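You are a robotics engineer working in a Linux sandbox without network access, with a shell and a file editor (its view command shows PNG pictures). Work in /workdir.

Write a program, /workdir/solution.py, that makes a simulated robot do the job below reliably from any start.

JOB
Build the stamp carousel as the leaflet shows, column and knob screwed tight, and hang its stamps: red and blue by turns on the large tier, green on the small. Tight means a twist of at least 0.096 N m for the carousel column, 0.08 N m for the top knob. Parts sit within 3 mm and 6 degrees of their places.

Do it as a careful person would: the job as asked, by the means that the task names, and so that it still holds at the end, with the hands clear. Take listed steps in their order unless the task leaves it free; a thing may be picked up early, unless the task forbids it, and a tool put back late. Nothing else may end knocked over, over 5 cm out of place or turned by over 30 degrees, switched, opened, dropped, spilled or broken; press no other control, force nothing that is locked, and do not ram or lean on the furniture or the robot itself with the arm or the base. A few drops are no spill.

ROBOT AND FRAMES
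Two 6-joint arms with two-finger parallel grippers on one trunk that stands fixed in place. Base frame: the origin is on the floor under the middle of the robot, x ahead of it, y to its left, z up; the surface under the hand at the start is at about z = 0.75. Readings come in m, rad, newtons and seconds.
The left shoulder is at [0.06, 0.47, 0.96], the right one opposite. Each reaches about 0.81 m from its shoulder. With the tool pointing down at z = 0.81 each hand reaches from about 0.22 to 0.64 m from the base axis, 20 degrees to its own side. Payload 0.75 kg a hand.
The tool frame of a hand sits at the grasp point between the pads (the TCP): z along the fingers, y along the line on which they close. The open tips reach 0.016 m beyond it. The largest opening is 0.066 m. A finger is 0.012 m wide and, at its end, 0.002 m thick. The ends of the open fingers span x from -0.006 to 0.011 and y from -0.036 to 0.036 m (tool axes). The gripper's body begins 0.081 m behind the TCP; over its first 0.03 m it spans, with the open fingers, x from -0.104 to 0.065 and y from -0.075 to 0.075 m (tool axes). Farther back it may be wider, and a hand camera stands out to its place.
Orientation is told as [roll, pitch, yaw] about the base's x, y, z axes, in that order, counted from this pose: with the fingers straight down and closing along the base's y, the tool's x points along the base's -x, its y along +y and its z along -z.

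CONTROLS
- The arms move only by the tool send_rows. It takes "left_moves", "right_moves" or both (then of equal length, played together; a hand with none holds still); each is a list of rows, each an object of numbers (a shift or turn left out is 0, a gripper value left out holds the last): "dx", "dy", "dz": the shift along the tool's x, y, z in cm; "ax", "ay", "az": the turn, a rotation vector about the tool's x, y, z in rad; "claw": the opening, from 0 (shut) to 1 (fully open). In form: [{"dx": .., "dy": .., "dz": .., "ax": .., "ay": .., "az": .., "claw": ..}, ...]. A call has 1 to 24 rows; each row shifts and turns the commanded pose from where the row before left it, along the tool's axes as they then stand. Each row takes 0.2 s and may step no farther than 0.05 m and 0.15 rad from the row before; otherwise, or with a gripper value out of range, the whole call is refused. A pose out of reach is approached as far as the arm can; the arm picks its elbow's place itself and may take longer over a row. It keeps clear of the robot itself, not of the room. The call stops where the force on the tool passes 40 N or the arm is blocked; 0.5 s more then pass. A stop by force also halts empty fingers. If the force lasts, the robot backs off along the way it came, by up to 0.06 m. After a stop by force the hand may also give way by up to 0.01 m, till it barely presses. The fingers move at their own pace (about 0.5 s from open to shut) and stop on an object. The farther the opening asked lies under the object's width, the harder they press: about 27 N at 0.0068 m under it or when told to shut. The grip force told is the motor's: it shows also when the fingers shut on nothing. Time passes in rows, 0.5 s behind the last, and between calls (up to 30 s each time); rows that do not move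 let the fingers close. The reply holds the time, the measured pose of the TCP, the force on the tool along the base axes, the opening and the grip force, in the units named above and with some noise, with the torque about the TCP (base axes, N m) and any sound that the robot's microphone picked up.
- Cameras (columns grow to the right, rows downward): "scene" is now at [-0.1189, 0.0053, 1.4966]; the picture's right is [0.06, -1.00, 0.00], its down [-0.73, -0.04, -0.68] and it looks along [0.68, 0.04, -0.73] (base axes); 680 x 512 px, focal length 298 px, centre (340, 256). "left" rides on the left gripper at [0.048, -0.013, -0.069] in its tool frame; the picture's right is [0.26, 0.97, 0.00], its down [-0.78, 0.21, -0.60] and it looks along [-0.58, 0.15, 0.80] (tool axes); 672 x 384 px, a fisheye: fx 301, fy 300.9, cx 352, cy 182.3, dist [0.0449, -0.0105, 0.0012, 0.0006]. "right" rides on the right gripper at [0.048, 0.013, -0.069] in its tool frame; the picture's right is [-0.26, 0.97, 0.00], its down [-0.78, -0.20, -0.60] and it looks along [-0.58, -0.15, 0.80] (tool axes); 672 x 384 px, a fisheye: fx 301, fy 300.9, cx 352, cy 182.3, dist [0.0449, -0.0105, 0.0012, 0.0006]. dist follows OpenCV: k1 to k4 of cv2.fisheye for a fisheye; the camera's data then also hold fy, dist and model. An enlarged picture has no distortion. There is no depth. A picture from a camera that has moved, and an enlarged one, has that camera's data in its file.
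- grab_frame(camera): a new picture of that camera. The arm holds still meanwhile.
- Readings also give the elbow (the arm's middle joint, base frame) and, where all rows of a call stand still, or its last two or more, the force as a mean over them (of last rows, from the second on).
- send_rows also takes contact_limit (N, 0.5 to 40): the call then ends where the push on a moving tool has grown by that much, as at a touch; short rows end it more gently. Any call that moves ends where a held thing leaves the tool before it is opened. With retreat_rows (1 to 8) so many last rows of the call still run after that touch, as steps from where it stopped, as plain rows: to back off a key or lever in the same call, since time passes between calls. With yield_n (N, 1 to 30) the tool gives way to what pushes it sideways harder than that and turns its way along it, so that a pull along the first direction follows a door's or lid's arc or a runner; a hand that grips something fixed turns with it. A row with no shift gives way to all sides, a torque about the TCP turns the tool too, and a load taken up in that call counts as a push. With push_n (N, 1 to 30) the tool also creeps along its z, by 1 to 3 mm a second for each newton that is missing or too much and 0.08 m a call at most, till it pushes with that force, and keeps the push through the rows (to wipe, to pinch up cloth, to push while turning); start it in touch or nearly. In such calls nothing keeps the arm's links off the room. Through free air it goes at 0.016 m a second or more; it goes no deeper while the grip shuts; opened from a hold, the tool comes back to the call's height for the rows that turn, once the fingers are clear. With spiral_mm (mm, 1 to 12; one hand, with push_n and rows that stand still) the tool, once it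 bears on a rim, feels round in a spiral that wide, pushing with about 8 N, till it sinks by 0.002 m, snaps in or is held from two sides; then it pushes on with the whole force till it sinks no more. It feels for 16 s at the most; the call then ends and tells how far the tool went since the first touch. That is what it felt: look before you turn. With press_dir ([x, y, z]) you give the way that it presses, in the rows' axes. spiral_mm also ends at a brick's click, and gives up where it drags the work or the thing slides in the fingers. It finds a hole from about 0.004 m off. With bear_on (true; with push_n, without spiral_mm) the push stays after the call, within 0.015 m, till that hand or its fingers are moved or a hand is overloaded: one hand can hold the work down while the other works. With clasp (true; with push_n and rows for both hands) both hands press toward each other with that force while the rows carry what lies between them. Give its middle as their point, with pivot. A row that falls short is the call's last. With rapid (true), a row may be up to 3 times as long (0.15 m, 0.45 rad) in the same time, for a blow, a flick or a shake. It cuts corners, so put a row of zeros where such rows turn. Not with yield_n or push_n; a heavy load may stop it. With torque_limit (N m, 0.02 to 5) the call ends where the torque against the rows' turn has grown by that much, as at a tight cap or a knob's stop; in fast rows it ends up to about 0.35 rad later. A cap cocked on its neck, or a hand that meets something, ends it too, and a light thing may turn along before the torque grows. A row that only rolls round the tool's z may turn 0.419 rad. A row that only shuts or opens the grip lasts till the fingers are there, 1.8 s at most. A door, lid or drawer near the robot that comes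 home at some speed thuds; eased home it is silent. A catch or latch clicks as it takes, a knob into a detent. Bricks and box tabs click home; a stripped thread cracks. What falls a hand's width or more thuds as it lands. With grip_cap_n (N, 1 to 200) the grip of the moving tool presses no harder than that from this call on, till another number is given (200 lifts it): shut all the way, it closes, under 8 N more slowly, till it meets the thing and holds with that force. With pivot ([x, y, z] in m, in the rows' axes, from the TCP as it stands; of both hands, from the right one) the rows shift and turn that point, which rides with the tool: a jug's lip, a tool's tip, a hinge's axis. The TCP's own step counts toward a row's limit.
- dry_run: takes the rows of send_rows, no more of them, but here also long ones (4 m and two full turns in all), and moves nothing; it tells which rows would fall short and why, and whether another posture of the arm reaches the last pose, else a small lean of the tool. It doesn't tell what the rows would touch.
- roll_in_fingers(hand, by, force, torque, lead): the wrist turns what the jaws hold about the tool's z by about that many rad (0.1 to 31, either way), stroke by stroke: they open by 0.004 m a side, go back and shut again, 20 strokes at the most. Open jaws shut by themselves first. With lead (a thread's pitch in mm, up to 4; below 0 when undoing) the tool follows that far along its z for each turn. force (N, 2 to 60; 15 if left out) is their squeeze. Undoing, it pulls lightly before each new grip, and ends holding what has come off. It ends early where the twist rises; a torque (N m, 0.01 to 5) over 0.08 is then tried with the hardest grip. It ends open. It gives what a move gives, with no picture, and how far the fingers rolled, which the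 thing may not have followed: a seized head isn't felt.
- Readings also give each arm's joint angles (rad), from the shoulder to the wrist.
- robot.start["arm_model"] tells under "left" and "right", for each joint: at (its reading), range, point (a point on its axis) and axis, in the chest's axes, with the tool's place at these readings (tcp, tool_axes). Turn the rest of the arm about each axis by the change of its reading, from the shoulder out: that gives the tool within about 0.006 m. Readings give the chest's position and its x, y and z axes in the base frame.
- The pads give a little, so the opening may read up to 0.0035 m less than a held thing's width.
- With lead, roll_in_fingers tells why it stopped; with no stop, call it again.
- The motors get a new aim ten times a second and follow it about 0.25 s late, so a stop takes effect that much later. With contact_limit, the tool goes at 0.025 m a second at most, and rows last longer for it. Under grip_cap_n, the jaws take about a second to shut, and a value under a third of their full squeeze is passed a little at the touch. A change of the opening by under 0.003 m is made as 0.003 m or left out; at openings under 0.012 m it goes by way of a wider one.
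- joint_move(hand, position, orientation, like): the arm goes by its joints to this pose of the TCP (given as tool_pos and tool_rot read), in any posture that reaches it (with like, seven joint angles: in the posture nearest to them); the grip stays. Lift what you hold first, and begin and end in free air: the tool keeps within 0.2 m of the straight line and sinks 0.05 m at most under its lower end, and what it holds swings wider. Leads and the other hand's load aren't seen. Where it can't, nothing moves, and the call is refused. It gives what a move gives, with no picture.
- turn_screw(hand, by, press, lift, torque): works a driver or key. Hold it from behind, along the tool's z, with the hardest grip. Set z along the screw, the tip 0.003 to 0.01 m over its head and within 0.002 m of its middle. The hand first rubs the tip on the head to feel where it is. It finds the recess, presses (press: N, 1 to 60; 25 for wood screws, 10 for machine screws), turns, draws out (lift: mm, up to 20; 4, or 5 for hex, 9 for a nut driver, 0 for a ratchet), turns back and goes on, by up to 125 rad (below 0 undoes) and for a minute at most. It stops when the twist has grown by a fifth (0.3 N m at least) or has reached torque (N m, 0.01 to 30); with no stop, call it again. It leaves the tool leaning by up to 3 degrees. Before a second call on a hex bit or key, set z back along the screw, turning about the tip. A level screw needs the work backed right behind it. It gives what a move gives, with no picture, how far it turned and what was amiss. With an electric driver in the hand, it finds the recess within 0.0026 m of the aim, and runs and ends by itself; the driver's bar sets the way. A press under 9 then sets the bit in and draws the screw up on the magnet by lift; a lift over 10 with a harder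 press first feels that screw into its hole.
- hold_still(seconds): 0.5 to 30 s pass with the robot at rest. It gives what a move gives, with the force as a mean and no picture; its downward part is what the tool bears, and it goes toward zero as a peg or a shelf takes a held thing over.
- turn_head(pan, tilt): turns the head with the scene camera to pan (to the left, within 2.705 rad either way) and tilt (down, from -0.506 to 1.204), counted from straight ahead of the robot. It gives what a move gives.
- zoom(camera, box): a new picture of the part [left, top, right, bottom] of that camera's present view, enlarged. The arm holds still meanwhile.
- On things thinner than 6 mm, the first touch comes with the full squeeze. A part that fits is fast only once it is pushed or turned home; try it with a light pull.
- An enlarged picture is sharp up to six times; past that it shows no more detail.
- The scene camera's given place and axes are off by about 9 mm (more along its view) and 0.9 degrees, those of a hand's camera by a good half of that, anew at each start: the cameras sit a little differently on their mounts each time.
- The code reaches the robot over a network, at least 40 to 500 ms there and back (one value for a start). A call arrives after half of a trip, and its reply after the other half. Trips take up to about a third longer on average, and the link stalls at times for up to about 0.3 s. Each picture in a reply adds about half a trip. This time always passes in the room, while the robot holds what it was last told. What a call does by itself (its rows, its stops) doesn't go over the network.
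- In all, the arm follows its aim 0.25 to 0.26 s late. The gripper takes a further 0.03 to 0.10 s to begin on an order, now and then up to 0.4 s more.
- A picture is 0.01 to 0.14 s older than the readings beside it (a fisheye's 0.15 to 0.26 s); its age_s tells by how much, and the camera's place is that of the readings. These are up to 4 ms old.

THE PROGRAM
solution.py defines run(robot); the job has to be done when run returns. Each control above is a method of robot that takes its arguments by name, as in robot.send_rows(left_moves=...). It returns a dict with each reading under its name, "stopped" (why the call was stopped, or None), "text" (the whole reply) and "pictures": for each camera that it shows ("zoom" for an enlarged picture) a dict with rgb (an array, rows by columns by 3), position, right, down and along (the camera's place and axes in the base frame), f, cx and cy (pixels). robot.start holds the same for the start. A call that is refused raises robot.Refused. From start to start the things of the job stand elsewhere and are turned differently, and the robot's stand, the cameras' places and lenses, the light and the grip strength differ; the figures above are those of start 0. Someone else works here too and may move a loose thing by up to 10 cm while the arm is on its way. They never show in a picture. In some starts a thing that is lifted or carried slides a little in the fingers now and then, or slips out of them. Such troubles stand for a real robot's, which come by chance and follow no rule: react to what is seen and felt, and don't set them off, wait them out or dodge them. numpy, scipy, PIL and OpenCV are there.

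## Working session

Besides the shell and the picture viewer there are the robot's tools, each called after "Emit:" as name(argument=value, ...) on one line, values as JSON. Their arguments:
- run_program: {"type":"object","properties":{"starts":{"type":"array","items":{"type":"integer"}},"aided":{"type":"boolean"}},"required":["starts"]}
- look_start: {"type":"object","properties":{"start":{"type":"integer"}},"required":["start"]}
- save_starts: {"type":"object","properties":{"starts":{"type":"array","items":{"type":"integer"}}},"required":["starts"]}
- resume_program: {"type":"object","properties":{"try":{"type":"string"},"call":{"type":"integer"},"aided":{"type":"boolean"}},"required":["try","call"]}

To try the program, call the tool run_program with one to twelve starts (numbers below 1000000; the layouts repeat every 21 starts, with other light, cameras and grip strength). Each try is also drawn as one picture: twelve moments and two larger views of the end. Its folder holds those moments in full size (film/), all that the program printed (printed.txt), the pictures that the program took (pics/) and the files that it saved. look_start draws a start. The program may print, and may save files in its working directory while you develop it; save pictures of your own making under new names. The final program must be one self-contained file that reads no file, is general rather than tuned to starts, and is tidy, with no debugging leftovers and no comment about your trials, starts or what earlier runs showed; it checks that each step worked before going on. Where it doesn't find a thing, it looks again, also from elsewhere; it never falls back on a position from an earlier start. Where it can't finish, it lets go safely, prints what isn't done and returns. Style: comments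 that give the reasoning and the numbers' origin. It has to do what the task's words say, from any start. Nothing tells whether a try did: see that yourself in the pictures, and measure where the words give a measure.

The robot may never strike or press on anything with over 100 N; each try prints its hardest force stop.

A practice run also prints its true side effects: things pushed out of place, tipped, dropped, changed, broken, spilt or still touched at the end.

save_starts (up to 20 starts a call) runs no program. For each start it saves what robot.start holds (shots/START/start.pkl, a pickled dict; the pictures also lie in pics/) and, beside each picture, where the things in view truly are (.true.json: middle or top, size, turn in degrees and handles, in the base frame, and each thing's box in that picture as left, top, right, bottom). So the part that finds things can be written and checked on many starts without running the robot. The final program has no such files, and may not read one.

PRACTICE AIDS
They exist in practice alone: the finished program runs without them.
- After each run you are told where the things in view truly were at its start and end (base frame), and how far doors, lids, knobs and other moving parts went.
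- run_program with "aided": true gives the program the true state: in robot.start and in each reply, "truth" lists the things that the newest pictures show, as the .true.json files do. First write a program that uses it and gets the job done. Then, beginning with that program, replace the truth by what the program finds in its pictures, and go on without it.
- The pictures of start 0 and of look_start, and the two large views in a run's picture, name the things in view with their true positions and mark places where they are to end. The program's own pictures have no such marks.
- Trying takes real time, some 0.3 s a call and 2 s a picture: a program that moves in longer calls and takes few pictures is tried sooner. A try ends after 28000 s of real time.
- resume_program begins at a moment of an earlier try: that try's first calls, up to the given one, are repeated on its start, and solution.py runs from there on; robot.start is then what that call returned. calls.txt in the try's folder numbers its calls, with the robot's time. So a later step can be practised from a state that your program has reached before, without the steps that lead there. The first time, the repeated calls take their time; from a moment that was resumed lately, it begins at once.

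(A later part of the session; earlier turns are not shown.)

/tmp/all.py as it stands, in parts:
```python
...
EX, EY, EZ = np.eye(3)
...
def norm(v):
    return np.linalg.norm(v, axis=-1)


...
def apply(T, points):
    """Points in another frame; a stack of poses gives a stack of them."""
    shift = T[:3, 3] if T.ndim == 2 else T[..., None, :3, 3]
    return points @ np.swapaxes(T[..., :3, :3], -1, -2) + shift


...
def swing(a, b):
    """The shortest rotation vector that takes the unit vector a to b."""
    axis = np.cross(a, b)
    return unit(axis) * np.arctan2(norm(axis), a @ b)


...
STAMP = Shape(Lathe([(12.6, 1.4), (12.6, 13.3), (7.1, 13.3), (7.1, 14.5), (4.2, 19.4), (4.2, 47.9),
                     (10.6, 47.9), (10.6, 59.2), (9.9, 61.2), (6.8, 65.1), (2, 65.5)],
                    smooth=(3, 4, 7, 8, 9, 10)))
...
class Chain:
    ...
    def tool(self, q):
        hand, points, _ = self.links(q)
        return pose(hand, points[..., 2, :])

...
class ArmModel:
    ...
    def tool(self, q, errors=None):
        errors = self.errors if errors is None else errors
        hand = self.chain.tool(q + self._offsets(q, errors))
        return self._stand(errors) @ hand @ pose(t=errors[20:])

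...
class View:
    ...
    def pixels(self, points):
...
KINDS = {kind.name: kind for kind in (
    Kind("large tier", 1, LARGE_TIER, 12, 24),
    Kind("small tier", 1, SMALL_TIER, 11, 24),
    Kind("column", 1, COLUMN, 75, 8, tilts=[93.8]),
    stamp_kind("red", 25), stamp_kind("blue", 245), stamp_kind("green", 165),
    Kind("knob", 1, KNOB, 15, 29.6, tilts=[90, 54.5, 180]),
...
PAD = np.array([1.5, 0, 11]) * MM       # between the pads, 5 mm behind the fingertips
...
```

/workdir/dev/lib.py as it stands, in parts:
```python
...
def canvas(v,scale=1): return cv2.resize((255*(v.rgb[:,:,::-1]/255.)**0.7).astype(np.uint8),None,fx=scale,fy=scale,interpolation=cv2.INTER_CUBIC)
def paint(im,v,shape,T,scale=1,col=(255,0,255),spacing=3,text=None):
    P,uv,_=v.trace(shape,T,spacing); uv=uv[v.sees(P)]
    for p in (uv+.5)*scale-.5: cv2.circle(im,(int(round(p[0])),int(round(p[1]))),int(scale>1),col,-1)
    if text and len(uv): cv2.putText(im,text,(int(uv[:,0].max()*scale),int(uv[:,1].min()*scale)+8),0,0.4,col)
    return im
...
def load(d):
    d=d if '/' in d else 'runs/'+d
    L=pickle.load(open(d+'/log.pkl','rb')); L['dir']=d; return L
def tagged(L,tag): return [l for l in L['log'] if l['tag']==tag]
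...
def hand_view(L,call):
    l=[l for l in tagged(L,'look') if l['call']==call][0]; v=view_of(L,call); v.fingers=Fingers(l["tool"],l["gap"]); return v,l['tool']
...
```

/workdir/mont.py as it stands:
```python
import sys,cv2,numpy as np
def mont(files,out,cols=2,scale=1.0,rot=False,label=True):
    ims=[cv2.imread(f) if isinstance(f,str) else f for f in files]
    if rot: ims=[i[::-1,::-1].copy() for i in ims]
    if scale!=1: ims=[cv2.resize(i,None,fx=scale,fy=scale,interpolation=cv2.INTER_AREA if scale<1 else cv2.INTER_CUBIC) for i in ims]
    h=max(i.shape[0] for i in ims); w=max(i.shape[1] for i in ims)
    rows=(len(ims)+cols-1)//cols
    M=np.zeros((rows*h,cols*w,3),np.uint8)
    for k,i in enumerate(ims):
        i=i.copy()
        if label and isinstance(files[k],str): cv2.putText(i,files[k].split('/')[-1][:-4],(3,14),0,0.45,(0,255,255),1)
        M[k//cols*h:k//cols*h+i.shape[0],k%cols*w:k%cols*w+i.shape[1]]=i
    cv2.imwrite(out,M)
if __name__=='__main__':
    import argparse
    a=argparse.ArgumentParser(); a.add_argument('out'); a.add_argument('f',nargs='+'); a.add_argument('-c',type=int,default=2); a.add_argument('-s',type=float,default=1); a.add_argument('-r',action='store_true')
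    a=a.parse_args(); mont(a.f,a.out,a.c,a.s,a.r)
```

```bash
cd /workdir && cat src/p9b_stamps.py src/p9c_job.py src/z_dev.py
```

```text
# --------------------------------------------------------------------------------------
# The stamps. One hangs by its head in a fork; the tiers spin, which brings each fork to hand.
# --------------------------------------------------------------------------------------
RED, BLUE, GREEN = (KINDS[colour + " stamp"] for colour in ("red", "blue", "green"))
FORK_RADIUS = {LARGE_TIER: 70 * MM, SMALL_TIER: 44 * MM}
HANG = -44 * MM         # a hung stamp's foot over its tier's: the plate, less foot and neck
# The way into a fork, outward and upward from the seat: from 18 mm before its tips, over the
# lips on them, to the slot's end, and down to just over the plate.
WAY_IN = np.array([(35, 0, 8), (-1, 0, 8), (-1, 0, 1)]) * MM


def fork_at(tier, angle):
    """The pose of a stamp in a fork at this angle on the tier; its x points outward."""
    return tier.pose @ pose(turn(angle * EZ)) @ pose(t=(FORK_RADIUS[tier.kind.shape], 0, HANG))


class Hanger(Builder):
    def tier_for(self, kind):
        """The tier that takes a kind of stamp; until it is on the stand, an imagined one."""
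        level = 4 if kind is GREEN else 2
        if level < len(self.stack):
            return self.stack[level]
        return Part(STACK[level].kind, self.on_axis(STACK[level].seat)[0])

    def free_forks(self, kind):
        """The forks that may take a kind of stamp: red and blue go by turns."""
        tier = self.tier_for(kind)
        return [k for k in range(round(2 * np.pi / tier.kind.shape.period))
                if all(k != j and (kind is GREEN or ((k - j) % 2 == 0) == (stamp.kind is kind))
                       for j, stamp in tier.stamps.items())]

    def green_offset(self):
        """The least turn of the small tier that brings the greens in line with the reds, as the
        leaflet's view from above has them."""
        red = next(part for part in self.fitted if part.kind is RED)
        return wrap(bearing(red.pose[:3, 0]) - bearing(self.tier_for(GREEN).pose[:3, 0]), np.pi / 2)

    # ---- turning the tiers

    @staticmethod
    def move_tier(tier, T):
        tier.pose = T
        for k, stamp in tier.stamps.items():
            stamp.pose = fork_at(tier, k * tier.kind.shape.period)

    def sight_tier(self, tier, view, doubt):
        """Refits how a tier is turned, to within that many rad. Tells the shift between where this
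        camera sees it and where it is taken to be."""
        inward = inv(tier.pose)
        laden = Shape(tier.kind.shape, *[Placed(STAMP, inward @ stamp.pose)
                                         for stamp in tier.stamps.values()])
        fit = locate(laden, tier.pose, self.screened(view, tier, *tier.stamps.values()),
                     spread([1.5 * MM * EX, 1.5 * MM * EY, 0.55 * MM * EZ], [doubt / 2.5 * EZ]),
                     tier.pose[:3, 3])
        show(tier.kind.name, view, laden, fit)  # dev
        note("resting", name=tier.kind.name, was=tier.pose, now=fit.pose, score=fit.score, seen=fit.seen)  # dev
        if fit.seen < 0.15:                     # hidden by the arm
            return np.zeros(3)
        if fit.score < SEEN:
            raise Trouble(f"the {tier.kind.name} isn't to be seen")
        self.move_tier(tier, pose(fit.pose[:3, :3], tier.pose[:3, 3]))
        return (fit.pose - tier.pose)[:3, 3]

    def portrait(self):
        """The carousel from the scene camera, but for what the busy arm hides."""
        view = self.scene(apply(self.stand, box_points((-0.095, -0.095, 0), (0.095, 0.095, 0.16), 1)))
        if self.busy:
            view.fingers = self.busy.body()
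        return view

    def sight_tiers(self, view):
        for tier in self.stack:
            if tier.kind.shape in FORK_RADIUS:
                self.sight_tier(tier, view, tier.kind.shape.period / 2)

    def pushes(self, arm, tier, angle):
        """Runs of tool poses that turn a tier by an angle: the shut fingers dip between two forks,
        outside the stamps' heads, and push one of them along."""
        period = tier.kind.shape.period
        radius = FORK_RADIUS[tier.kind.shape] + 10 * MM
        touch = 17 * MM / radius                # half a fork and half the fingers
        facing = bearing(self.stand[:3, 3] - apply(self.base, arm.chain.shoulder))
        runs = []
        for fork in bearing(tier.pose[:3, 0]) + np.arange(0, 2 * np.pi - 0.1, period):
            first = fork - np.sign(angle) * min(period / 2, touch + 0.2)
            last = fork - np.sign(angle) * touch + angle
            back = last - np.sign(angle) * 0.08
            angles = np.r_[first, np.linspace(first, last, 7), back, back]
            places = tier.pose[:3, 3] + np.c_[radius * np.cos(angles), radius * np.sin(angles),
                                              np.r_[0.03, [-0.003] * 8, 0.03]]
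            for lean in (0.35, 0.6, 0.8):
                for follows in (1, 0.5):
                    yaws = facing + follows * np.unwrap(wrap(angles + np.pi - facing))
                    runs.append([pose(tool_axes(yaw, lean), place) @ pose(t=-PAD)
                                 for place, yaw in zip(places, yaws)])
        return np.array(runs)

    def turn_tier(self, tier, angle):
        """Turns a tier by this angle, or by as much of it as one push does. The small tier rides
        on the large one, so the hand keeps out of all the room that it sweeps."""
        obstacles = self.obstacles(tier, *tier.stamps.values())
        if tier.kind.shape is LARGE_TIER:
            obstacles = Rods.join([obstacles, Rods(CAROUSEL.rows[1:]).at(self.stand)])
        for share in (1, 0.7, 0.45, 0.25):
            by = share * np.clip(angle, -2.4, 2.4)
            for arm in sorted(self.arms, key=lambda arm: arm is not self.busy):
                runs = self.pushes(arm, tier, by)
                cost, k = self.best_run(arm, runs, 0, obstacles)
                if cost < 2:
                    self.use(arm)
                    run = runs[k]
                    self.travel(arm, run[0], self.obstacles(), gap=0)
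                    arc = [blend(a, b, share) for a, b in zip(run[1:7], run[2:8]) for share in (0, 0.5)]
                    arm.follow((arm.line(arm.tool, run[1]), SLOW),
                               (arm.model.angles(np.array([*arc, run[7]])), SLOW / 2),
                               (arm.line(run[7], run[8]), SLOW), (arm.line(run[8], run[9]), SLOW))
                    for upper in self.stack[self.stack.index(tier):]:
                        self.move_tier(upper, upper.pose @ pose(turn(by * EZ)))
                    note("say", text=f"pushed {tier.kind.name} by {by:.2f} of {angle:.2f} with {arm.name} cost {cost:.2f}")  # dev
                    return self.sight_tiers(self.portrait())
        raise Trouble(f"neither hand can turn the {tier.kind.name}")

    # ---- hanging

    def facing(self, arm, tier):
        """The angle on a tier that points at an arm's shoulder."""
        return bearing(apply(inv(tier.pose) @ self.base, arm.chain.shoulder))

    def entry(self, arm, hold, tier, angle):
        """The cost of hanging a stamp in a fork at this angle, and the tool's poses on the way."""
        fork = fork_at(tier, angle)
        runs = shifted(fork, WAY_IN @ fork[:3, :3].T) @ SPINS[:, None] @ inv(hold)
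        cost, k = self.best_run(arm, runs, RED.width + LOOSE_GRIP,
                                self.obstacles(tier, *tier.stamps.values(), *self.loose))
        return cost, runs[k]

    def way_in(self, kind, arm, hold):
        if kind.shape is not STAMP:
            return super().way_in(kind, arm, hold)
        tier = self.tier_for(kind)
        return self.entry(arm, hold, tier, self.facing(arm, tier))

    def fetch_fork(self, kind, arm, hold):
        """Turns a stamp's tier till a fork for it is handy; tells the fork and the way into it."""
        tier = self.tier_for(kind)
        period = tier.kind.shape.period
        for _ in range(6):
            facing = self.facing(arm, tier)
            fork = min(self.free_forks(kind), key=lambda k: abs(wrap(k * period - facing)))
            aside = wrap(facing - fork * period)
            cost, run = self.entry(arm, hold, tier, fork * period)
            note("say", text=f"fork {fork} aside {aside:.2f} cost {cost:.2f}")  # dev
            if abs(aside) < 1.1 and cost < self.way_in(kind, arm, hold)[0] + 0.6:
                return fork, run
            self.turn_tier(tier, aside)
        raise Trouble(f"the {tier.kind.name} doesn't turn")

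    def fit_hung(self, stamp, view, shift):
        """Fits a stamp that should be in its fork, or farther out in the slot."""
        x, y = stamp.pose[:3, :2].T
        fit = locate(STAMP, shifted(stamp.pose, shift), self.screened(view, stamp),
                     spread([4 * MM * x, 0.5 * MM * y, 0.4 * MM * EZ], [0.02 * x, 0.02 * y]),
                     apply(stamp.pose, -HANG * EZ))
        show("hung", view, STAMP, fit)  # dev
        note("resting", name=stamp.kind.name, was=shifted(stamp.pose, shift), now=fit.pose, score=fit.score, seen=fit.seen)  # dev
        return fit

    def hang(self, kind):
        plan = self.prepare(kind)
        arm, stamp, tier = plan.arm, plan.part, self.tier_for(kind)
        fork, run = self.fetch_fork(kind, arm, plan.grip.hold)
        angle = fork * tier.kind.shape.period
        foot = apply(run[0] @ plan.grip.hold, 0.01 * EZ)
        for other in self.loose:
            if other is not stamp and other.solid.distance(foot) < 0.022 and self.relocate(other, shun=foot):
                return
        self.pick(plan)
        self.carry(arm, stamp, run[0])
        view = self.close_up(arm)
        self.find_held(arm, stamp, view)
        shift = self.sight_tier(tier, view, 0.2)
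        seat, hold = shifted(fork_at(tier, angle), shift), stamp.hold
        way = [nearest_spin(stamp.pose, T) @ inv(hold) for T in shifted(seat, WAY_IN @ seat[:3, :3].T)]
        arm.move(way[0])
        arm.settle(way[0])
        self.loose.remove(stamp)
        for _ in range(3):
            arm.move(way[1], pace=SLOW / 2)
            if norm(arm.miss(way[1])) > 1.2 * MM:
                arm.move(way[1])
            arm.move(way[2])
            note("say", text=f"in fork, miss {(arm.miss(way[2]) * 1e3).round(1)}")  # dev
            arm.grip(kind.width + LOOSE_GRIP)
            arm.move(arm.tool @ pose(t=-0.035 * EZ))
            view, stamp.pose, stamp.hold = self.close_up(arm), fork_at(tier, angle), None
            tier.stamps[fork] = stamp
            shift = self.sight_tier(tier, view, 0.2)
            fit = self.fit_hung(stamp, view, shift)
            if fit.score < SEEN:
                del tier.stamps[fork]
                self.lose(stamp, "doesn't hang in its fork")
            # It has to be within 3 mm of its seat, and the picture tells that to about 1 mm.
            out = (apply(fit.pose, -HANG * EZ) - apply(stamp.pose, -HANG * EZ) - shift) @ seat[:3, 0]
            note("say", text=f"out {out * 1e3:.1f}")  # dev
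            if out < 2 * MM:
                return
            arm.move(shifted(way[2], (out + MM) * seat[:3, 0] - MM * EZ))
            arm.grip(0)
            way = shifted(np.array(way), -MM * seat[:3, 0])
        raise Trouble(f"the {kind.name} doesn't go home in its fork")


# --------------------------------------------------------------------------------------
# The job as a whole: taking stock of what is where, and going on from there after a mishap.
# --------------------------------------------------------------------------------------
MISHAPS = 8             # so many in a row with no step done, and the job is given up
LAST_TURN = 0.04        # rad by which the greens may be out of line; 6 degrees would do
# Nine marks in each searched square, 1 cm over the ground, to tell what a camera has in sight.
MARKS = CELLS[:, None] + grid((SHIFT_X, 0.02, 1), (SHIFT_Y, 0.02, 1))[:, :3]
MARKS = MARKS.reshape(-1, 3) + (ground(MARKS).reshape(-1, 1) + 0.01) * EZ


def score(part):
    return part.score


class Job(Hanger):
    def lacking(self, kind):
        return kind.count - sum(part.kind is kind for part in self.loose + self.fitted)

    def missing(self):
        return [kind for kind in KINDS.values() if self.lacking(kind) > 0]

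    def accept(self, part):
        """Takes a find for a loose part, if one is lacking and no other stands there."""
        if self.lacking(part.kind) > 0 and self.obstacles().distance(part.middle + 6 * MM * EZ) > 4 * MM:
            note("say", text=f"found {part.kind.name} {(part.middle * 1e3).round()} {part.score:.2f} {'' if part.upright else 'lying'}")  # dev
            self.loose.append(part)
        return part in self.loose

    def belief(self, kind, fit):
        """The evidence for a find, less for each time that a closer look found nothing there, and
        less by the table's front edge and its back, where screws and clutter pass for parts."""
        middle = apply(fit.pose, kind.middle)
        misled = sum(other is kind and norm(spot - middle) < 0.012 for other, spot in self.mirages)
        return evidence(fit) - 0.08 * misled - 0.14 * (not -0.165 < middle[0] < 0.185)

    def survey(self, views, cells):
        """Searches these squares for the parts that are lacking, and tells the doubtful finds.
        Distinct kinds come first and are masked, so that plain ones aren't seen in them."""
        def mask(solid):
            for view in views:
                view.cover(solid.corners(16), 2)

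        for view in views:
            view.screens = Rods([])
            view.discount(BOARD, np.eye(4))
        for solid in [BASE.solid.at(self.stand)] + [part.solid for part in self.loose + self.fitted]:
            mask(solid)
        doubts = []
        for rests in (slice(1), slice(1, None)):
            for kind in self.missing():
                for rank, fit in enumerate(search(kind, kind.rests[rests], views, cells, 14)):
                    if self.lacking(kind) <= 0 or evidence(fit) < 0.4:
                        break
                    if rank < 3 and kind.shape is KNOB:
                        fit = best_rest(kind, fit, views)
                    part = Part(kind, fit.pose, self.belief(kind, fit))
                    if part.score > (0.55 if kind.hue else SURE) and self.accept(part):
                        mask(part.solid)
                    else:
                        doubts.append(part)
        return doubts

    def lookouts(self):
        """Poses for a look with a hand camera: the arm, the pose, and how well it sees each mark,
        from 1 within 0.18 m to 0 at 0.38 m, where a bush is only 8 pixels high."""
        places = [np.array([x, y, z]) for x in (-0.18, -0.1, -0.02, 0.06) for y in np.arange(-5, 6) * 0.09
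                  for z in (0.12, 0.2)]
        obstacles, found = self.obstacles(), []
        for arm in self.arms:
            shoulder = apply(self.base, arm.chain.shoulder)
            q = arm.model.angles(np.array([pose(tool_axes(bearing(place - shoulder) + yaw, lean), place)
                                           for place in places for yaw in (-1.1, 0, 1.1)
                                           for lean in (-0.4, 0.1)]))
            q = q[arm.model.ease(q) > 0.15]
            view = View(arm.lens, arm.model.mount())
            view.fingers = Fingers(np.eye(4), OPEN)
            for T in arm.model.tool(q[self.clearance(arm, q, OPEN, obstacles) > 0.03]):
                local = apply(inv(T), MARKS)
                sight = np.clip((0.38 - norm(local - view.eye)) / 0.2, 0, 1)
                sight[sight > 0] *= view.sees(local[sight > 0])
                sight[sight > 0] *= ~obstacles.hides(MARKS[sight > 0], apply(T, view.eye), 4 * MM)
                found.append((arm, T, sight))
        return found

    def look_around(self, views, doubts):
        """Searches with the hand cameras: first at the best doubtful finds, round where a part was
        lost and in what the scene camera's views don't show, then everywhere. If that finds nothing
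        sure, the best doubtful finds are tried."""
        worth = 0.15 + ~np.any([view.sees(MARKS) for view in views], axis=0)
        worth += 2 * (norm((MARKS - self.lost_at)[:, :2]) < 0.1)
        for kind in self.missing():
            for part in sorted((part for part in doubts if part.kind is kind), key=score)[-3:]:
                worth[norm(MARKS - part.middle).argmin()] += 300 * max(part.score - 0.45, 0)
        lookouts = self.lookouts()
        for _ in range(min(12, len(lookouts))):
            gains = [sight @ worth * (1 if arm is self.busy else 0.8) for arm, _, sight in lookouts]
            arm, T, sight = lookouts.pop(np.argmax(gains))
            self.use(arm)
            self.travel(arm, T, self.obstacles(), gap=OPEN, margin=0.03)
            note("say", text=f"lookout {arm.name} {(T[:3, 3] * 1e3).round()} for {[k.name for k in self.missing()]}")  # dev
            doubts += self.survey([self.close_up(arm)], CELLS[sight.reshape(len(CELLS), -1).any(1)])
            worth *= 1 - 0.85 * sight
            if not self.missing():
                return
        for part in sorted(doubts, key=score, reverse=True):
            if part.score > 0.5:
                self.accept(part)

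    def review_forks(self, view):
        """Goes by what the picture shows in the forks, where it is plain."""
        for kind in (RED, BLUE, GREEN):
            tier = self.tier_for(kind)
            shift = self.sight_tier(tier, view, 0.1)
            for k in [k for k, stamp in tier.stamps.items() if stamp.kind is kind] + self.free_forks(kind):
                stamp = tier.stamps.get(k) or Part(kind, fork_at(tier, k * tier.kind.shape.period))
                if k in tier.stamps or self.lacking(kind):
                    fit = self.fit_hung(stamp, view, shift)
                    coloured = kind.colours(view, fit.pose)
                    if coloured and fit.score > SEEN + 0.05:
                        tier.stamps[k] = stamp
                    elif not coloured and fit.score < SEEN and fit.seen > 0.6:
                        tier.stamps.pop(k, None)

    def review(self):
        """Looks the carousel over. A part that slipped from the fingers may well be in its place."""
        view = self.portrait()
        fit = self.fit_stand(view, 0.04)
        if fit.score > SEEN and norm((fit.pose - self.stand)[:2, 3]) > 4 * MM:
            self.move_stand(fit.pose)
        self.sight_tiers(view)
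        if len(self.stack) == len(STACK):
            return self.review_forks(view)
        step = STACK[len(self.stack)]
        if self.lacking(step.kind):
            part = Part(step.kind, self.on_axis(step.seat)[0])
            part.pose[2, 3] += (step.tip - ENTRY - step.seat) / 2 * part.slack
            if self.sight_seat(part, view):
                self.stack.append(part)

    def take_stock(self):
        """With both arms parked: finds out anew where everything is."""
        views = self.overview(0.004)
        for part in list(self.loose):
            view = self.screened(clearest(views, part.middle), part)
            fit = align(part.kind.shape, part.pose, [view],
                        spread([4 * MM * EX, 4 * MM * EY], [0.15 * EZ]), 3 * MM)
            if fit.seen > 0.5 and (fit.score < SEEN or not part.kind.colours(view, fit.pose)):
                note("say", text=f"gone {part.kind.name} {(part.middle * 1e3).round()} {fit.score:.2f}")  # dev
                self.loose.remove(part)
        doubts = self.survey(views, CELLS)
        self.review()
        try:
            self.unseen = max([-1] + [kind.shape.height for kind in self.missing()])
            for arm in self.arms[::-1]:
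                if not arm.calibrated:
                    self.use(arm)
                    self.calibrate(arm)
            if self.missing():
                self.look_around(views, doubts)
        finally:
            self.unseen = -1

    def clear_hands(self):
        """Puts down what a hand may still hold, and parks it."""
        arm = self.busy
        for part in [part for part in self.loose if part.hold is not None]:
            part.pose, self.lost_at = arm.tool @ part.hold, arm.tool[:3, 3]
            try:
                if arm.gap < 3 * MM:
                    raise Trouble(f"the {part.kind.name} has slipped out")
                self.set_down(arm, part, sum(self.free_spots(part), []))
            except Trouble:
                self.loose.remove(part)
        if arm:
            if arm.reply[arm.name + "_grip_force"] > 5 and arm.gap > 3 * MM:
                arm.grip(min(arm.gap + LOOSE_GRIP, OPEN))
            self.withdraw(arm)
            self.park(arm)
            self.busy = None

    def start_afresh(self):
        self.clear_hands()
        for arm in self.arms[::-1]:
            arm.anchor(self.parking(arm))
        if not any(arm.calibrated for arm in self.arms):
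            self.find_board()
        self.take_stock()

    def undone(self):
        """What the leaflet still asks for, in its order."""
        steps = [f"tighten the {part.kind.name}" for part in self.stack if part.slack]
        steps += [f"fit the {step.kind.name}" for step in STACK[len(self.stack):]]
        for kind in (RED, BLUE, GREEN):
            steps += [f"hang a {kind.name}"] * (kind.count - sum(p.kind is kind for p in self.fitted))
        if not steps and abs(self.green_offset()) > LAST_TURN:
            steps.append("turn the greens in line with the reds")
        return steps

    def step(self):
        if len(self.stack) < len(STACK) or self.stack[-1].slack:
            return self.build()
        for kind in (RED, BLUE, GREEN):
            if sum(part.kind is kind for part in self.fitted) < kind.count:
                return self.hang(kind)
        self.turn_tier(self.tier_for(GREEN), self.green_offset())

    def work(self):
        """Goes through the leaflet. After a mishap, and once more at the end, it takes stock."""
        mishaps, fewest, in_doubt = 0, np.inf, True
        in_doubt = not STATE  # dev
        while mishaps < MISHAPS:
            try:
                if in_doubt:
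                    self.start_afresh()
                    checkpoint(self, f"stock{COUNT['call']}")  # dev
                    if not self.undone():
                        return
                self.step()
                checkpoint(self, f"step{len(self.fitted)}" + "s" * (bool(self.stack) and self.stack[-1].slack))  # dev
                if len(self.fitted) >= STOP: return  # dev
                in_doubt = not self.undone()
                if len(self.undone()) < fewest:
                    mishaps, fewest, self.tried, self.mirages = 0, len(self.undone()), [], []
                mishaps += len(self.undone()) <= 1 and not in_doubt
            except Exception as why:            # whatever it was, the hands have to be got clear
                note("say", text="TROUBLE " + repr(why) + str([x.split(', in ')[1] for x in traceback.format_exc().split('\n') if ', in ' in x][1:]))  # dev
                if not isinstance(why, Trouble): note("crash", text=traceback.format_exc())  # dev
                print(f"Mishap: {why}.")
                mishaps, in_doubt = mishaps + 1, not isinstance(why, Rethink)
        with suppress(Exception):
            self.clear_hands()


def run(robot):
    job = Job(robot)
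    if STATE: job = restore(robot, STATE, Job)  # dev
    job.work()
    undone = job.undone()
    print("Not done: " + "; ".join(undone) + "." if undone else "The carousel is built and hung.")


# ---- development hooks (left out of the final program)
import pickle, time, traceback, os
LOG = []; COUNT = dict(call=0, pic=0, t=0.0, show=0); T0 = time.time()
def note(tag, **kw):
    LOG.append(dict(tag=tag, call=COUNT['call'], pic=COUNT['pic'], t=COUNT['t'], real=time.time() - T0, **pickle.loads(pickle.dumps(kw))))
def show(tag, view, shape, fit, size=360):
    P, uv, _ = view.trace(shape, fit.pose, 3); uv = uv[view.sees(P)]
    note('fit', what=tag, pose=fit.pose, score=fit.score, seen=fit.seen, camera=view.camera, n=COUNT['show'])
    if not len(uv): uv = np.array([[0, 0], view.size])
    c = (uv.min(0) + uv.max(0)) / 2; s = size / ((uv.max(0) - uv.min(0)).max() * 1.25 + 20)
    M = np.array([[s, 0, size / 2 - s * c[0]], [0, s, size / 2 - s * c[1]]])
    im = cv2.warpAffine((255 * (view.rgb[:, :, ::-1] / 255.) ** 0.7).astype(np.uint8), M, (size, size), flags=cv2.INTER_CUBIC)
    for p in uv @ M[:, :2].T + M[:, 2]: cv2.circle(im, (int(round(p[0])), int(round(p[1]))), 1, (255, 0, 255), -1)
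    cv2.putText(im, f"{COUNT['show']} c{COUNT['call']} {tag} {fit.score:.2f} {fit.seen:.2f}", (3, 14), 0, 0.45, (0, 255, 255))
    SHOWN.append(cv2.imencode('.jpg', im, [1, 85])[1]); COUNT['show'] += 1
SHOWN = []
class Logged:
    def __init__(s, robot): s._r = robot; s.start = robot.start; s.Refused = robot.Refused
    def __getattr__(s, name):
        def call(**kw):
            r = getattr(s._r, name)(**kw); COUNT['call'] += 1; COUNT['pic'] += len(r.get('pictures') or {}); COUNT['t'] = r.get('t', COUNT['t'])
            note('call', name=name, kw=kw, reply={k: (v if k != 'pictures' else {c: {a: b for a, b in p.items() if a != 'rgb'} for c, p in v.items()}) for k, v in r.items()})
            return r
        return call
def logged(main):
    def run(robot):
        proxy = Logged(robot)
        try: main(proxy)
        except Exception: tb = traceback.format_exc(); note('crash', text=tb); print(tb.strip().split('\n')[-1], [x.split(', in ')[1] for x in tb.split('\n') if ', in ' in x][2:])
        finally:
            start = {k: (v if k != 'pictures' else {c: {a: b for a, b in p.items() if a != 'rgb'} for c, p in v.items()}) for k, v in proxy.start.items()}
            pickle.dump(dict(log=LOG, shown=SHOWN, start=start), open('log.pkl', 'wb'))
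    return run
def checkpoint(b, label):
    pack = lambda p: dict(name=p.kind.name, pose=p.pose, score=p.score, slack=p.slack, stamps={k: pack(s) for k, s in p.stamps.items()})
    note('state', label=label, state=dict(base=b.base, stand=b.stand, loose=[pack(p) for p in b.loose], stack=[pack(p) for p in b.stack], busy=b.busy and b.busy.name,
         arms=[dict(aim=a.aim, errors=a.model.errors, sightings=a.model.sightings, tips=a.model.tips_seen, reply={k: v for k, v in a.reply.items() if k != 'pictures'}) for a in b.arms]))
def restore(robot, blob, cls):
    import base64, zlib
    d = pickle.loads(zlib.decompress(base64.b64decode(blob))) if isinstance(blob, str) else blob
    start, s = d['start'], d['state']
    for c, p in start['pictures'].items(): p['rgb'] = np.zeros((512, 680, 3) if c == 'scene' else (384, 672, 3), np.uint8)
    robot.start = start
    b = cls(robot); b.base, b.stand = s['base'], s['stand']
    def unpack(x):
        p = Part(KINDS[x['name']], x['pose'], x['score']); p.slack = x['slack']; p.stamps = {k: unpack(y) for k, y in x['stamps'].items()}; return p
    if 'fitted' in s:
        old = lambda ps, x, slack: dict(name=x[0], pose=x[1], score=x[2], slack=slack and x[0] in ('column', 'knob'), stamps={k: old(ps, ps[i], False) for k, i in x[4].items()})
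        s['loose'], s['stack'] = [old(s['loose'], x, True) for x in s['loose']], [old(s['fitted'], x, False) for x in s['fitted'][:7]]
    b.loose, b.stack = [unpack(x) for x in s['loose']], [unpack(x) for x in s['stack']]
    for a, x in zip(b.arms, s['arms']):
        a.aim, a.model.errors, a.model.sightings, a.model.tips_seen, a.model.base = x['aim'], x['errors'], x['sightings'], x['tips'], b.base
        a.take(x['reply']); a.calibrated = True
        if len(a.model.errors) < 23: a.model.errors = np.r_[a.model.errors, 0, 0, 0]; a.model.fit()
        if a.name == s['busy']: b.busy = a
    return b
STATE, STOP = None, 99
def where(arm, part, tag):
    P = arm.tool @ part.hold; r = arm.reply
    note('where', what=tag, p=P[:3, 3] * 1000, axis=P[:3, 2], f=r[arm.name + '_force'], tq=r[arm.name + '_ft_torque'], gap=arm.gap, q=arm.q, text=r['text'], stopped=r['stopped'])
def peek(b, z0=0.0, z1=0.2, r=0.05):
    v = b.scene(box_points((-r, -r, z0), (r, r, z1), 1)); im = v.rgb[:, :, ::-1].copy()
    cv2.putText(im, f"{COUNT['show']} c{COUNT['call']}", (3, 14), 0, 0.45, (0, 255, 255))
    SHOWN.append(cv2.imencode('.jpg', cv2.resize(im, (478, 360), interpolation=cv2.INTER_AREA)[:, 59:419], [1, 85])[1]); note('fit', what='peek', score=0, seen=0, n=COUNT['show']); COUNT['show'] += 1
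```

```bash
cd /workdir && cat build.py dev/r.py dev/plan_all.py dev/ed.py dev/lib.py; ls dev runs
```

```text
"""build.py [experiment.py] [run:label] | final"""
import sys,glob,re,pickle,base64,zlib
src=''.join(open(f).read() for f in sorted(glob.glob('/workdir/src/p*.py')))
if sys.argv[1:]==['final']: src=''.join(l for l in src.splitlines(True) if not l.rstrip().endswith('# dev'))
else:
    src+=open('/workdir/src/z_dev.py').read()
    for f in sys.argv[1:]:
        if ':' in f:
            d,label=f.split(':'); L=pickle.load(open(f'/workdir/runs/{d}/log.pkl','rb'))
            s=[l for l in L['log'] if l['tag']=='state' and l['label']==label][-1]; print('resume',d,'call',s['call'])
            src+='\nSTATE = %r\n'%base64.b64encode(zlib.compress(pickle.dumps(dict(start=L['start'],state=s['state'])))).decode()
        else: src+='\n'+open(f).read()
    src+='\nrun = logged(run)\n'
open('/workdir/solution.py','w').write(src); compile(src,'solution.py','exec')
"""r.py RUN [first last]: summary of a run's log + montage of shown fits in /tmp/a.png"""
exec(open('/workdir/dev/lib.py').read())
L=load(sys.argv[1]); c0=int(sys.argv[2]) if len(sys.argv)>2 else 0; c1=int(sys.argv[3]) if len(sys.argv)>3 else 10**6
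np.set_printoptions(precision=1,suppress=True,linewidth=220)
idx=[]
for l in L['log']:
    if not c0<=l['call']<=c1: continue
    if l['tag']=='sink' and l['radius']<.002 and l['miss'][2]>-.003 and 'V' not in os.environ: continue
    t=l['tag']; h=f"c{l['call']} t{l['t']:.0f}"
    if t=='fit' and l['what'] not in('board','fingers'): idx.append(l['n'])
    if t in('resting','held'):
        k=KINDS[l['name'].replace(' SLID','')]; g=k.grip*EZ
        print(h,t,l['name'],f"{l['score']:.2f} {l['seen']:.2f}",'grip',apply(l['now'],g)*1e3,'d',(apply(l['now'],g)-apply(l['was'],g))*1e3,'rot',np.degrees(twist_between(l['was'],l['now'])[3:]))
    elif t=='stack': print(h,t,f"{l['score']:.2f} {l['seen']:.2f}",l['now'][:3,3]*1e3)
    elif t=='gripped': print(h,t,l['name'],f"gap {l['gap']*1e3:.1f}",'miss',l['miss']*1e3)
    elif t=='where': print(h,l['what'],l['p'],'tilt',np.degrees(l['axis'][:2]),'f',np.array(l['f']),'tq',l['tq'],f"gap {l['gap']*1e3:.1f}",l['stopped'] or '',' | '.join(x for x in l['text'].split('\n') if not x.startswith(('t:','left_','right_','chest','head pan','left joints','right joints'))))
    elif t=='sink': print(h,f"sink {l['drop']*1e3:.0f} r{l['radius']*1e3:.1f}",l['miss']*1e3)
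    elif t=='plan': print(h,'plan',l['name'],l['arm'],f"{l['cost']:.1f}",'' if l['hold'] is None else f"lean {np.degrees(np.arctan2(-l['hold'][0,2],-l['hold'][2,2])):.0f}")
    elif t=='state': print(h,'STATE',l['label'])
    elif t=='crash': print(h,l['text'][-90:].strip())
    elif t=='say': print(h,l['text'])
idx=idx[-24:]
if idx: shown(L,idx,cols=min(4,len(idx)) if len(idx)<=12 else 6,scale=1 if len(idx)<=12 else 0.75)
"""whole job on the stand-in for stored layouts"""
exec(open('/workdir/dev/lib.py').read()); exec(open('/workdir/dev/fake.py').read())
blind(); SAG*=0; FRICTION*=0
_sw=Builder.sweep
def sweep(s,arm,*a,**k):
    _sw(s,arm,*a,**k); shut=arm.gap<.03
    if shut and len(s.stack)==7: s.turned=getattr(s,'turned',0)+a[2]-a[1]; return .2*(s.turned>36)
    return .2*shut
Builder.sweep=sweep
Builder.check_seat=Builder.sight_stand=Hanger.sight_tiers=Hanger.portrait=lambda *a,**k:None
Hanger.sight_tier=lambda s,t,v,d:np.zeros(3)
Hands.clasp=lambda s,arm,part,w:arm.grip(0)
_miss=Arm.miss
Arm.miss=lambda arm,T:_miss(arm,T)*[1,1,0]
locate=lambda shape,T,*a,**k:Fit(T,1,1,1,None)
def layout(n):
    d=pickle.load(open(f'dev/lay{n}.pkl','rb')); F=Fake(pickle.load(open(f'shots/{n}/start.pkl','rb'))); b=Job(F); b.base=d['base']
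    for a in b.arms: a.model.base=b.base; a.anchor(b.parking(a))
    for k,T,s in d['parts']:
        if k=='column': T=pose(t=(.111,.313,0))
        if k=='sleeve' and n in(12,14): T=pose(t=(.135,.38,-.012))
        if k=='sleeve' and n==3: T=shifted(T,[0,.002,0])
        b.loose.append(Part(KINDS[k],T,s))
    def width(name):
        a=[a for a in b.arms if a.name==name][0]; p=apply(a.chain.tool(a.q),PAD); p=apply(b.base,p)
        return min([(q.solid.distance(p),q.kind.width) for q in b.loose+b.fitted if q.solid.distance(p)<.003],default=(0,0))[1]
    F.width=width; return F,b
def play(F,b,n=''):
    out=[]; t0=time.time()
    try:
        while b.undone():
            LOG.clear(); t=F.t; b.step(); b.tried=[]
            s=''
            for l in LOG:
                if l['tag']=='plan': s+=f" {l['name'][:3]}:"+(f"{l['arm'][0]}{np.degrees(np.arctan2(-l['hold'][0,2],-l['hold'][2,2])):.0f}({l['cost']:.1f})" if l['arm'] else 'NONE')
                if l['tag']=='say' and l['text'].startswith('pushed'): s+=' p'+l['text'].split('with ')[1][0]
                if l['tag']=='say' and l['text'].startswith(('reloc','turning')): s+=' ['+l['text']+']'
            out.append(s+f' {F.t-t:.0f}s')
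    except Trouble as e: out.append(f' TROUBLE {e} '+str([x.split(', in ')[1] for x in traceback.format_exc().split('\n') if ', in ' in x][1:]))
    print(n,f'{F.t:.0f}s {F.calls} calls cpu {time.time()-t0:.0f}:',','.join(out),flush=True)
if __name__=='__main__':
  for n in map(int,sys.argv[1:]): play(*layout(n),n)
def sub(f,a,b):
    f='/workdir/src/'+f if '/' not in f else f
    s=open(f).read(); assert s.count(a)==1,(f,s.count(a),a); open(f,'w').write(s.replace(a,b))
def between(f,a,b,new):
    """replace from the start of a up to the start of b (b=None: to the end)"""
    f='/workdir/src/'+f if '/' not in f else f
    s=open(f).read(); assert s.count(a)==1,(f,s.count(a),a); i=s.index(a); j=len(s) if b is None else s.index(b,i+1)
    open(f,'w').write(s[:i]+new+s[j:])
import sys,os,pickle,glob,json,time
os.environ.setdefault('OMP_NUM_THREADS','1'); os.environ.setdefault('OPENBLAS_NUM_THREADS','1')
sys.path.insert(0,'/workdir/dev'); sys.path.insert(0,'/workdir')
_SRC="".join(open(f).read() for f in sorted(glob.glob("/workdir/src/p*.py")))+open("/workdir/src/z_dev.py").read(); open("/tmp/all.py","w").write(_SRC); exec(compile(_SRC,"/tmp/all.py","exec"))
from ds import load_run
from mont import mont
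np.set_printoptions(precision=2,suppress=True,linewidth=220)
def canvas(v,scale=1): return cv2.resize((255*(v.rgb[:,:,::-1]/255.)**0.7).astype(np.uint8),None,fx=scale,fy=scale,interpolation=cv2.INTER_CUBIC)
def paint(im,v,shape,T,scale=1,col=(255,0,255),spacing=3,text=None):
    P,uv,_=v.trace(shape,T,spacing); uv=uv[v.sees(P)]
    for p in (uv+.5)*scale-.5: cv2.circle(im,(int(round(p[0])),int(round(p[1]))),int(scale>1),col,-1)
    if text and len(uv): cv2.putText(im,text,(int(uv[:,0].max()*scale),int(uv[:,1].min()*scale)+8),0,0.4,col)
    return im
def crop(v,shape,T,size=400,pad=15,col=(255,0,255),text=None):
    P,uv,_=v.trace(shape,T,3); ok=v.sees(P); c=(uv.min(0)+uv.max(0))/2; w=(uv.max(0)-uv.min(0)).max()+2*pad; s=size/w
    M=np.array([[s,0,size/2-s*c[0]],[0,s,size/2-s*c[1]]]); im=cv2.warpAffine(canvas(v),M,(size,size),flags=cv2.INTER_CUBIC)
    for p in uv[ok]@M[:,:2].T+M[:,2]: cv2.circle(im,(int(round(p[0])),int(round(p[1]))),1 if size>300 else 0,col,-1)
    if text: cv2.putText(im,text,(3,14),0,0.45,(0,255,255))
    return im
def load(d):
    d=d if '/' in d else 'runs/'+d
    L=pickle.load(open(d+'/log.pkl','rb')); L['dir']=d; return L
def tagged(L,tag): return [l for l in L['log'] if l['tag']==tag]
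def shown(L,idx,out='/tmp/a.png',cols=4,scale=1): mont([cv2.imdecode(L['shown'][i],1) for i in idx],out,cols,scale)
def picfiles(L):
    f=sorted([f for f in glob.glob(L['dir']+'/pics/*.png') if not os.path.basename(f).startswith('000_')],key=lambda f:int(os.path.basename(f).split('_')[0]))
    return f[len(f)-tagged(L,'call')[-1]['pic']:]
def hand_view(L,call):
    l=[l for l in tagged(L,'look') if l['call']==call][0]; v=view_of(L,call); v.fingers=Fingers(l["tool"],l["gap"]); return v,l['tool']
def view_of(L,call,camera=None):
    """the View of the picture taken by that call (1-based), with the camera pose that the program used"""
    c=[l for l in L['log'] if l['tag']=='call' and l['call']==call][0]; p=dict(list(c['reply']['pictures'].values())[0]); p['rgb']=cv2.imread(picfiles(L)[c['pic']-1])[:,:,::-1].copy()
    return View(p,camera if camera is not None else [l for l in tagged(L,'look') if l['call']==call][0]['camera'])
import copy
def job_at(L,label=None):
    class R: pass
    S=[s for s in tagged(L,'state') if label in (None,s['label'])]
    return restore(R(),copy.deepcopy(dict(start=L['start'],state=S[0 if label is None else -1]['state'])),Job)
dev:
b_stock.py
b_survey.py
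common.py
dry.py
ds.py
ed.py
fake.py
kin0.py
lay0.pkl
lay12.pkl
lay14.pkl
lay16.pkl
lay19.pkl
lay2.pkl
lay3.pkl
lay5.pkl
lay7.pkl
lay9.pkl
lib.py
m_board.py
m_board2.py
m_board3.py
m_finger.py
m_kin.py
m_kin2.py
m_parts.py
m_parts2.py
m_tier.py
m_tier2.py
m_tier3.py
mk_layouts.py
plan_all.py
plan_drop.py
r.py
stop.py
t_survey.py
top.py
v0.py
x1.py
x2.py
x3.py
x4.py
x5.py
x6.py
x7.py
x8.py
x9.py
x_base.py

runs:
002_start1
003_start0
004_start0
005_start0
005_start12
005_start14
005_start16
005_start19
005_start2
005_start3
005_start5
005_start7
005_start9
006_start0
006_start13
007_start0
007_start1
008_start0
008_start1
009_start13
009_start2
009_start7
010_start0
010_start1
011_start1
012_start1
013_start1
014_start1
015_start1
015_start5
015_start7
016_start1
016_start5
016_start7
017_start1
018_start0
018_start12
018_start2
018_start3
018_start5
018_start7
019_start0
019_start10
019_start12
019_start13
019_start14
019_start16
019_start19
019_start2
019_start3
019_start4
019_start6
019_start9
```

```bash
cd /workdir && cat > /tmp/h1.py <<'E'
exec(open('/workdir/dev/lib.py').read())
for d in sorted(glob.glob('runs/018_*')+glob.glob('runs/019_*')):
    L=load(d); last=None
    for l in L['log']:
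        if l['tag']=='gripped': last=l['call']
        if l['tag']=='held':
            rot=np.degrees(norm(swing(l['was'][:3,2],l['now'][:3,2])))
            k=KINDS[l['name'].replace(' SLID','')]; g=k.grip*EZ
            dd=norm(apply(l['now'],g)-apply(l['was'],g))*1e3
            if 'SLID' in l['name'] or l['score']<.6:
                print(d[5:],l['call'],'fresh' if l['call']-last<=3 else 'later',l['name'],f"{l['score']:.2f} seen {l['seen']:.2f} other {l['other']:.2f} rot {rot:.0f} d {dd:.1f} lean {np.degrees(np.arctan2(-l['was'][0,2],-l['was'][2,2])):.0f}")
E
python3 /tmp/h1.py
```

```text
018_start0 336 fresh bush SLID 0.91 seen 0.83 other 0.91 rot 3 d 2.0 lean -10
018_start0 410 fresh knob 0.59 seen 0.95 other 0.66 rot 1 d 2.8 lean 10
018_start0 413 later knob 0.60 seen 0.94 other 0.68 rot 0 d 0.3 lean 9
018_start0 415 later knob 0.56 seen 0.93 other 0.64 rot 0 d 0.4 lean 9
018_start0 424 later knob SLID 0.70 seen 0.95 other 0.70 rot 10 d 0.2 lean 9
018_start0 523 fresh knob SLID 0.71 seen 0.85 other 0.71 rot 11 d 6.9 lean 0
018_start0 525 later knob SLID 0.80 seen 0.84 other 0.80 rot 3 d 0.2 lean -11
018_start12 254 fresh sleeve 0.57 seen 0.81 other 0.61 rot 1 d 0.6 lean -0
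018_start2 302 fresh sleeve SLID 0.81 seen 0.77 other 0.81 rot 0 d 2.0 lean 10
018_start2 445 fresh knob 0.51 seen 0.98 other 0.58 rot 1 d 0.2 lean 20
018_start2 448 later knob 0.50 seen 0.96 other 0.52 rot 0 d 0.6 lean 19
018_start2 450 later knob 0.50 seen 0.95 other 0.54 rot 1 d 0.2 lean 19
018_start2 457 later knob 0.51 seen 0.94 other 0.51 rot 1 d 0.2 lean 19
018_start2 459 later knob 0.47 seen 0.95 other 0.54 rot 0 d 0.0 lean 19
018_start2 462 later knob SLID 0.59 seen 1.00 other 0.59 rot 10 d 0.9 lean 19
018_start3 98 fresh column SLID 0.82 seen 0.79 other 0.82 rot 1 d 2.3 lean -0
018_start5 251 later sleeve SLID 0.87 seen 0.77 other 0.87 rot 1 d 1.8 lean 19
018_start5 569 fresh red stamp SLID 0.76 seen 0.95 other 0.76 rot 2 d 2.4 lean 30
018_start7 816 fresh green stamp SLID 0.73 seen 0.90 other 0.73 rot 3 d 4.0 lean 30
019_start0 336 later bush SLID 0.90 seen 0.78 other 0.90 rot 1 d 3.0 lean 43
019_start0 401 later knob SLID 0.82 seen 0.91 other 0.82 rot 4 d 1.8 lean -12
019_start0 580 later red stamp SLID 0.80 seen 0.95 other 0.80 rot 3 d 3.1 lean 30
019_start0 825 fresh green stamp 0.55 seen 0.88 other 0.72 rot 1 d 0.4 lean 50
019_start10 487 fresh red stamp SLID 0.77 seen 0.97 other 0.77 rot 5 d 3.5 lean 36
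019_start10 551 fresh red stamp SLID 0.74 seen 0.97 other 0.74 rot 2 d 4.6 lean 30
019_start10 583 fresh red stamp SLID 0.77 seen 0.96 other 0.77 rot 3 d 1.7 lean 36
019_start10 696 fresh blue stamp 0.60 seen 0.92 other 0.64 rot 5 d 2.6 lean 50
019_start10 699 later blue stamp SLID 0.70 seen 0.83 other 0.70 rot 2 d 1.2 lean 45
019_start10 787 fresh green stamp SLID 0.70 seen 0.98 other 0.70 rot 5 d 4.5 lean 42
019_start12 222 later large tier SLID 0.68 seen 0.54 other 0.68 rot 0 d 6.7 lean 30
019_start12 248 fresh sleeve SLID 0.60 seen 0.78 other 0.60 rot 3 d 1.2 lean -0
019_start12 250 later sleeve SLID 0.84 seen 0.82 other 0.84 rot 3 d 2.1 lean -3
019_start12 661 fresh blue stamp SLID 0.68 seen 0.73 other 0.68 rot 72 d 1.9 lean 50
019_start14 86 fresh column SLID 0.59 seen 0.77 other 0.59 rot 4 d 32.1 lean -0
019_start14 245 fresh large tier 0.59 seen 0.64 other 0.60 rot 0 d 0.6 lean 30
019_start14 276 fresh sleeve 0.54 seen 0.66 other 0.57 rot 1 d 0.4 lean -59
019_start14 278 later sleeve SLID 0.83 seen 0.70 other 0.83 rot 3 d 3.7 lean -60
019_start14 951 later green stamp 0.53 seen 0.87 other 0.56 rot 0 d 0.1 lean 52
019_start16 243 fresh sleeve SLID 0.55 seen 0.72 other 0.55 rot 1 d 5.2 lean 0
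019_start16 245 later sleeve SLID 0.83 seen 0.72 other 0.83 rot 1 d 0.6 lean 1
019_start16 295 later bush SLID 0.84 seen 0.86 other 0.84 rot 5 d 2.2 lean 87
019_start16 476 fresh red stamp SLID 0.74 seen 0.96 other 0.74 rot 2 d 0.8 lean 20
019_start16 528 fresh red stamp SLID 0.72 seen 0.96 other 0.72 rot 2 d 3.7 lean 30
019_start16 531 later red stamp SLID 0.74 seen 0.95 other 0.74 rot 4 d 3.4 lean 28
019_start16 555 later red stamp 0.59 seen 0.84 other 0.62 rot 0 d 0.3 lean 45
019_start16 641 fresh blue stamp SLID 0.71 seen 0.95 other 0.71 rot 1 d 2.2 lean 30
019_start16 643 later blue stamp SLID 0.64 seen 0.85 other 0.64 rot 11 d 0.7 lean 29
019_start2 239 fresh sleeve SLID 0.85 seen 0.76 other 0.85 rot 1 d 3.4 lean 10
019_start2 319 fresh knob SLID 0.86 seen 0.92 other 0.86 rot 0 d 2.1 lean 0
019_start2 530 fresh red stamp SLID 0.70 seen 0.93 other 0.70 rot 2 d 3.7 lean 30
019_start2 604 later blue stamp SLID 0.79 seen 0.93 other 0.79 rot 1 d 2.0 lean 35
019_start3 328 fresh knob SLID 0.79 seen 1.00 other 0.79 rot 1 d 2.4 lean -10
019_start3 692 fresh blue stamp SLID 0.73 seen 0.98 other 0.73 rot 1 d 2.8 lean 30
019_start4 216 later bush SLID 0.86 seen 0.76 other 0.86 rot 3 d 0.4 lean 19
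019_start4 243 later large tier 0.59 seen 0.58 other 0.60 rot 0 d 0.2 lean 30
019_start4 245 later large tier 0.60 seen 0.58 other 0.60 rot 0 d 0.3 lean 31
019_start4 270 fresh sleeve 0.55 seen 0.82 other 0.62 rot 0 d 0.2 lean -0
019_start4 575 fresh red stamp SLID 0.72 seen 0.70 other 0.72 rot 73 d 3.1 lean 50
019_start4 599 fresh red stamp SLID 0.66 seen 0.79 other 0.66 rot 100 d 2.7 lean 72
019_start4 605 later red stamp SLID 0.72 seen 0.94 other 0.72 rot 9 d 2.9 lean -24
019_start4 707 fresh blue stamp SLID 0.72 seen 0.85 other 0.72 rot 0 d 4.8 lean 135
019_start4 726 fresh blue stamp SLID 0.69 seen 0.82 other 0.69 rot 101 d 3.0 lean 72
019_start4 766 later blue stamp 0.53 seen 0.71 other 0.53 rot 1 d 0.2 lean 76
019_start6 76 later bush SLID 0.93 seen 0.73 other 0.93 rot 1 d 1.1 lean -20
019_start6 252 later large tier 0.60 seen 0.62 other 0.64 rot 1 d 0.2 lean 31
019_start6 278 later sleeve SLID 0.73 seen 0.71 other 0.73 rot 1 d 2.2 lean 9
019_start6 785 fresh green stamp SLID 0.68 seen 1.00 other 0.68 rot 82 d 1.0 lean 50
```

```bash
cd /workdir && cat > /tmp/h2.py <<'E'
exec(open('/workdir/dev/lib.py').read())
ims=[]
for d,c in [('019_start12',661),('019_start4',575),('019_start4',599),('019_start4',726),('019_start6',785),('019_start0',825)]:
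    L=load(d); l=[l for l in tagged(L,'held') if l['call']==c][0]; v,tool=hand_view(L,c)
    im=canvas(v,2); paint(im,v,STAMP,tool@l['was'],2,(0,255,255)); paint(im,v,STAMP,tool@l['now'],2,(255,0,255))
    uv=v.pixels(apply(tool,PAD))*2; x,y=uv.astype(int); im=im[max(y-220,0):y+220,x-220:x+220]; cv2.putText(im,f'{d} {c}',(3,14),0,.5,(0,255,255)); ims.append(cv2.resize(im,(440,440)))
mont(ims,'/tmp/a.png',3,1)
E
python3 /tmp/h2.py
```

```text
(no output)
```

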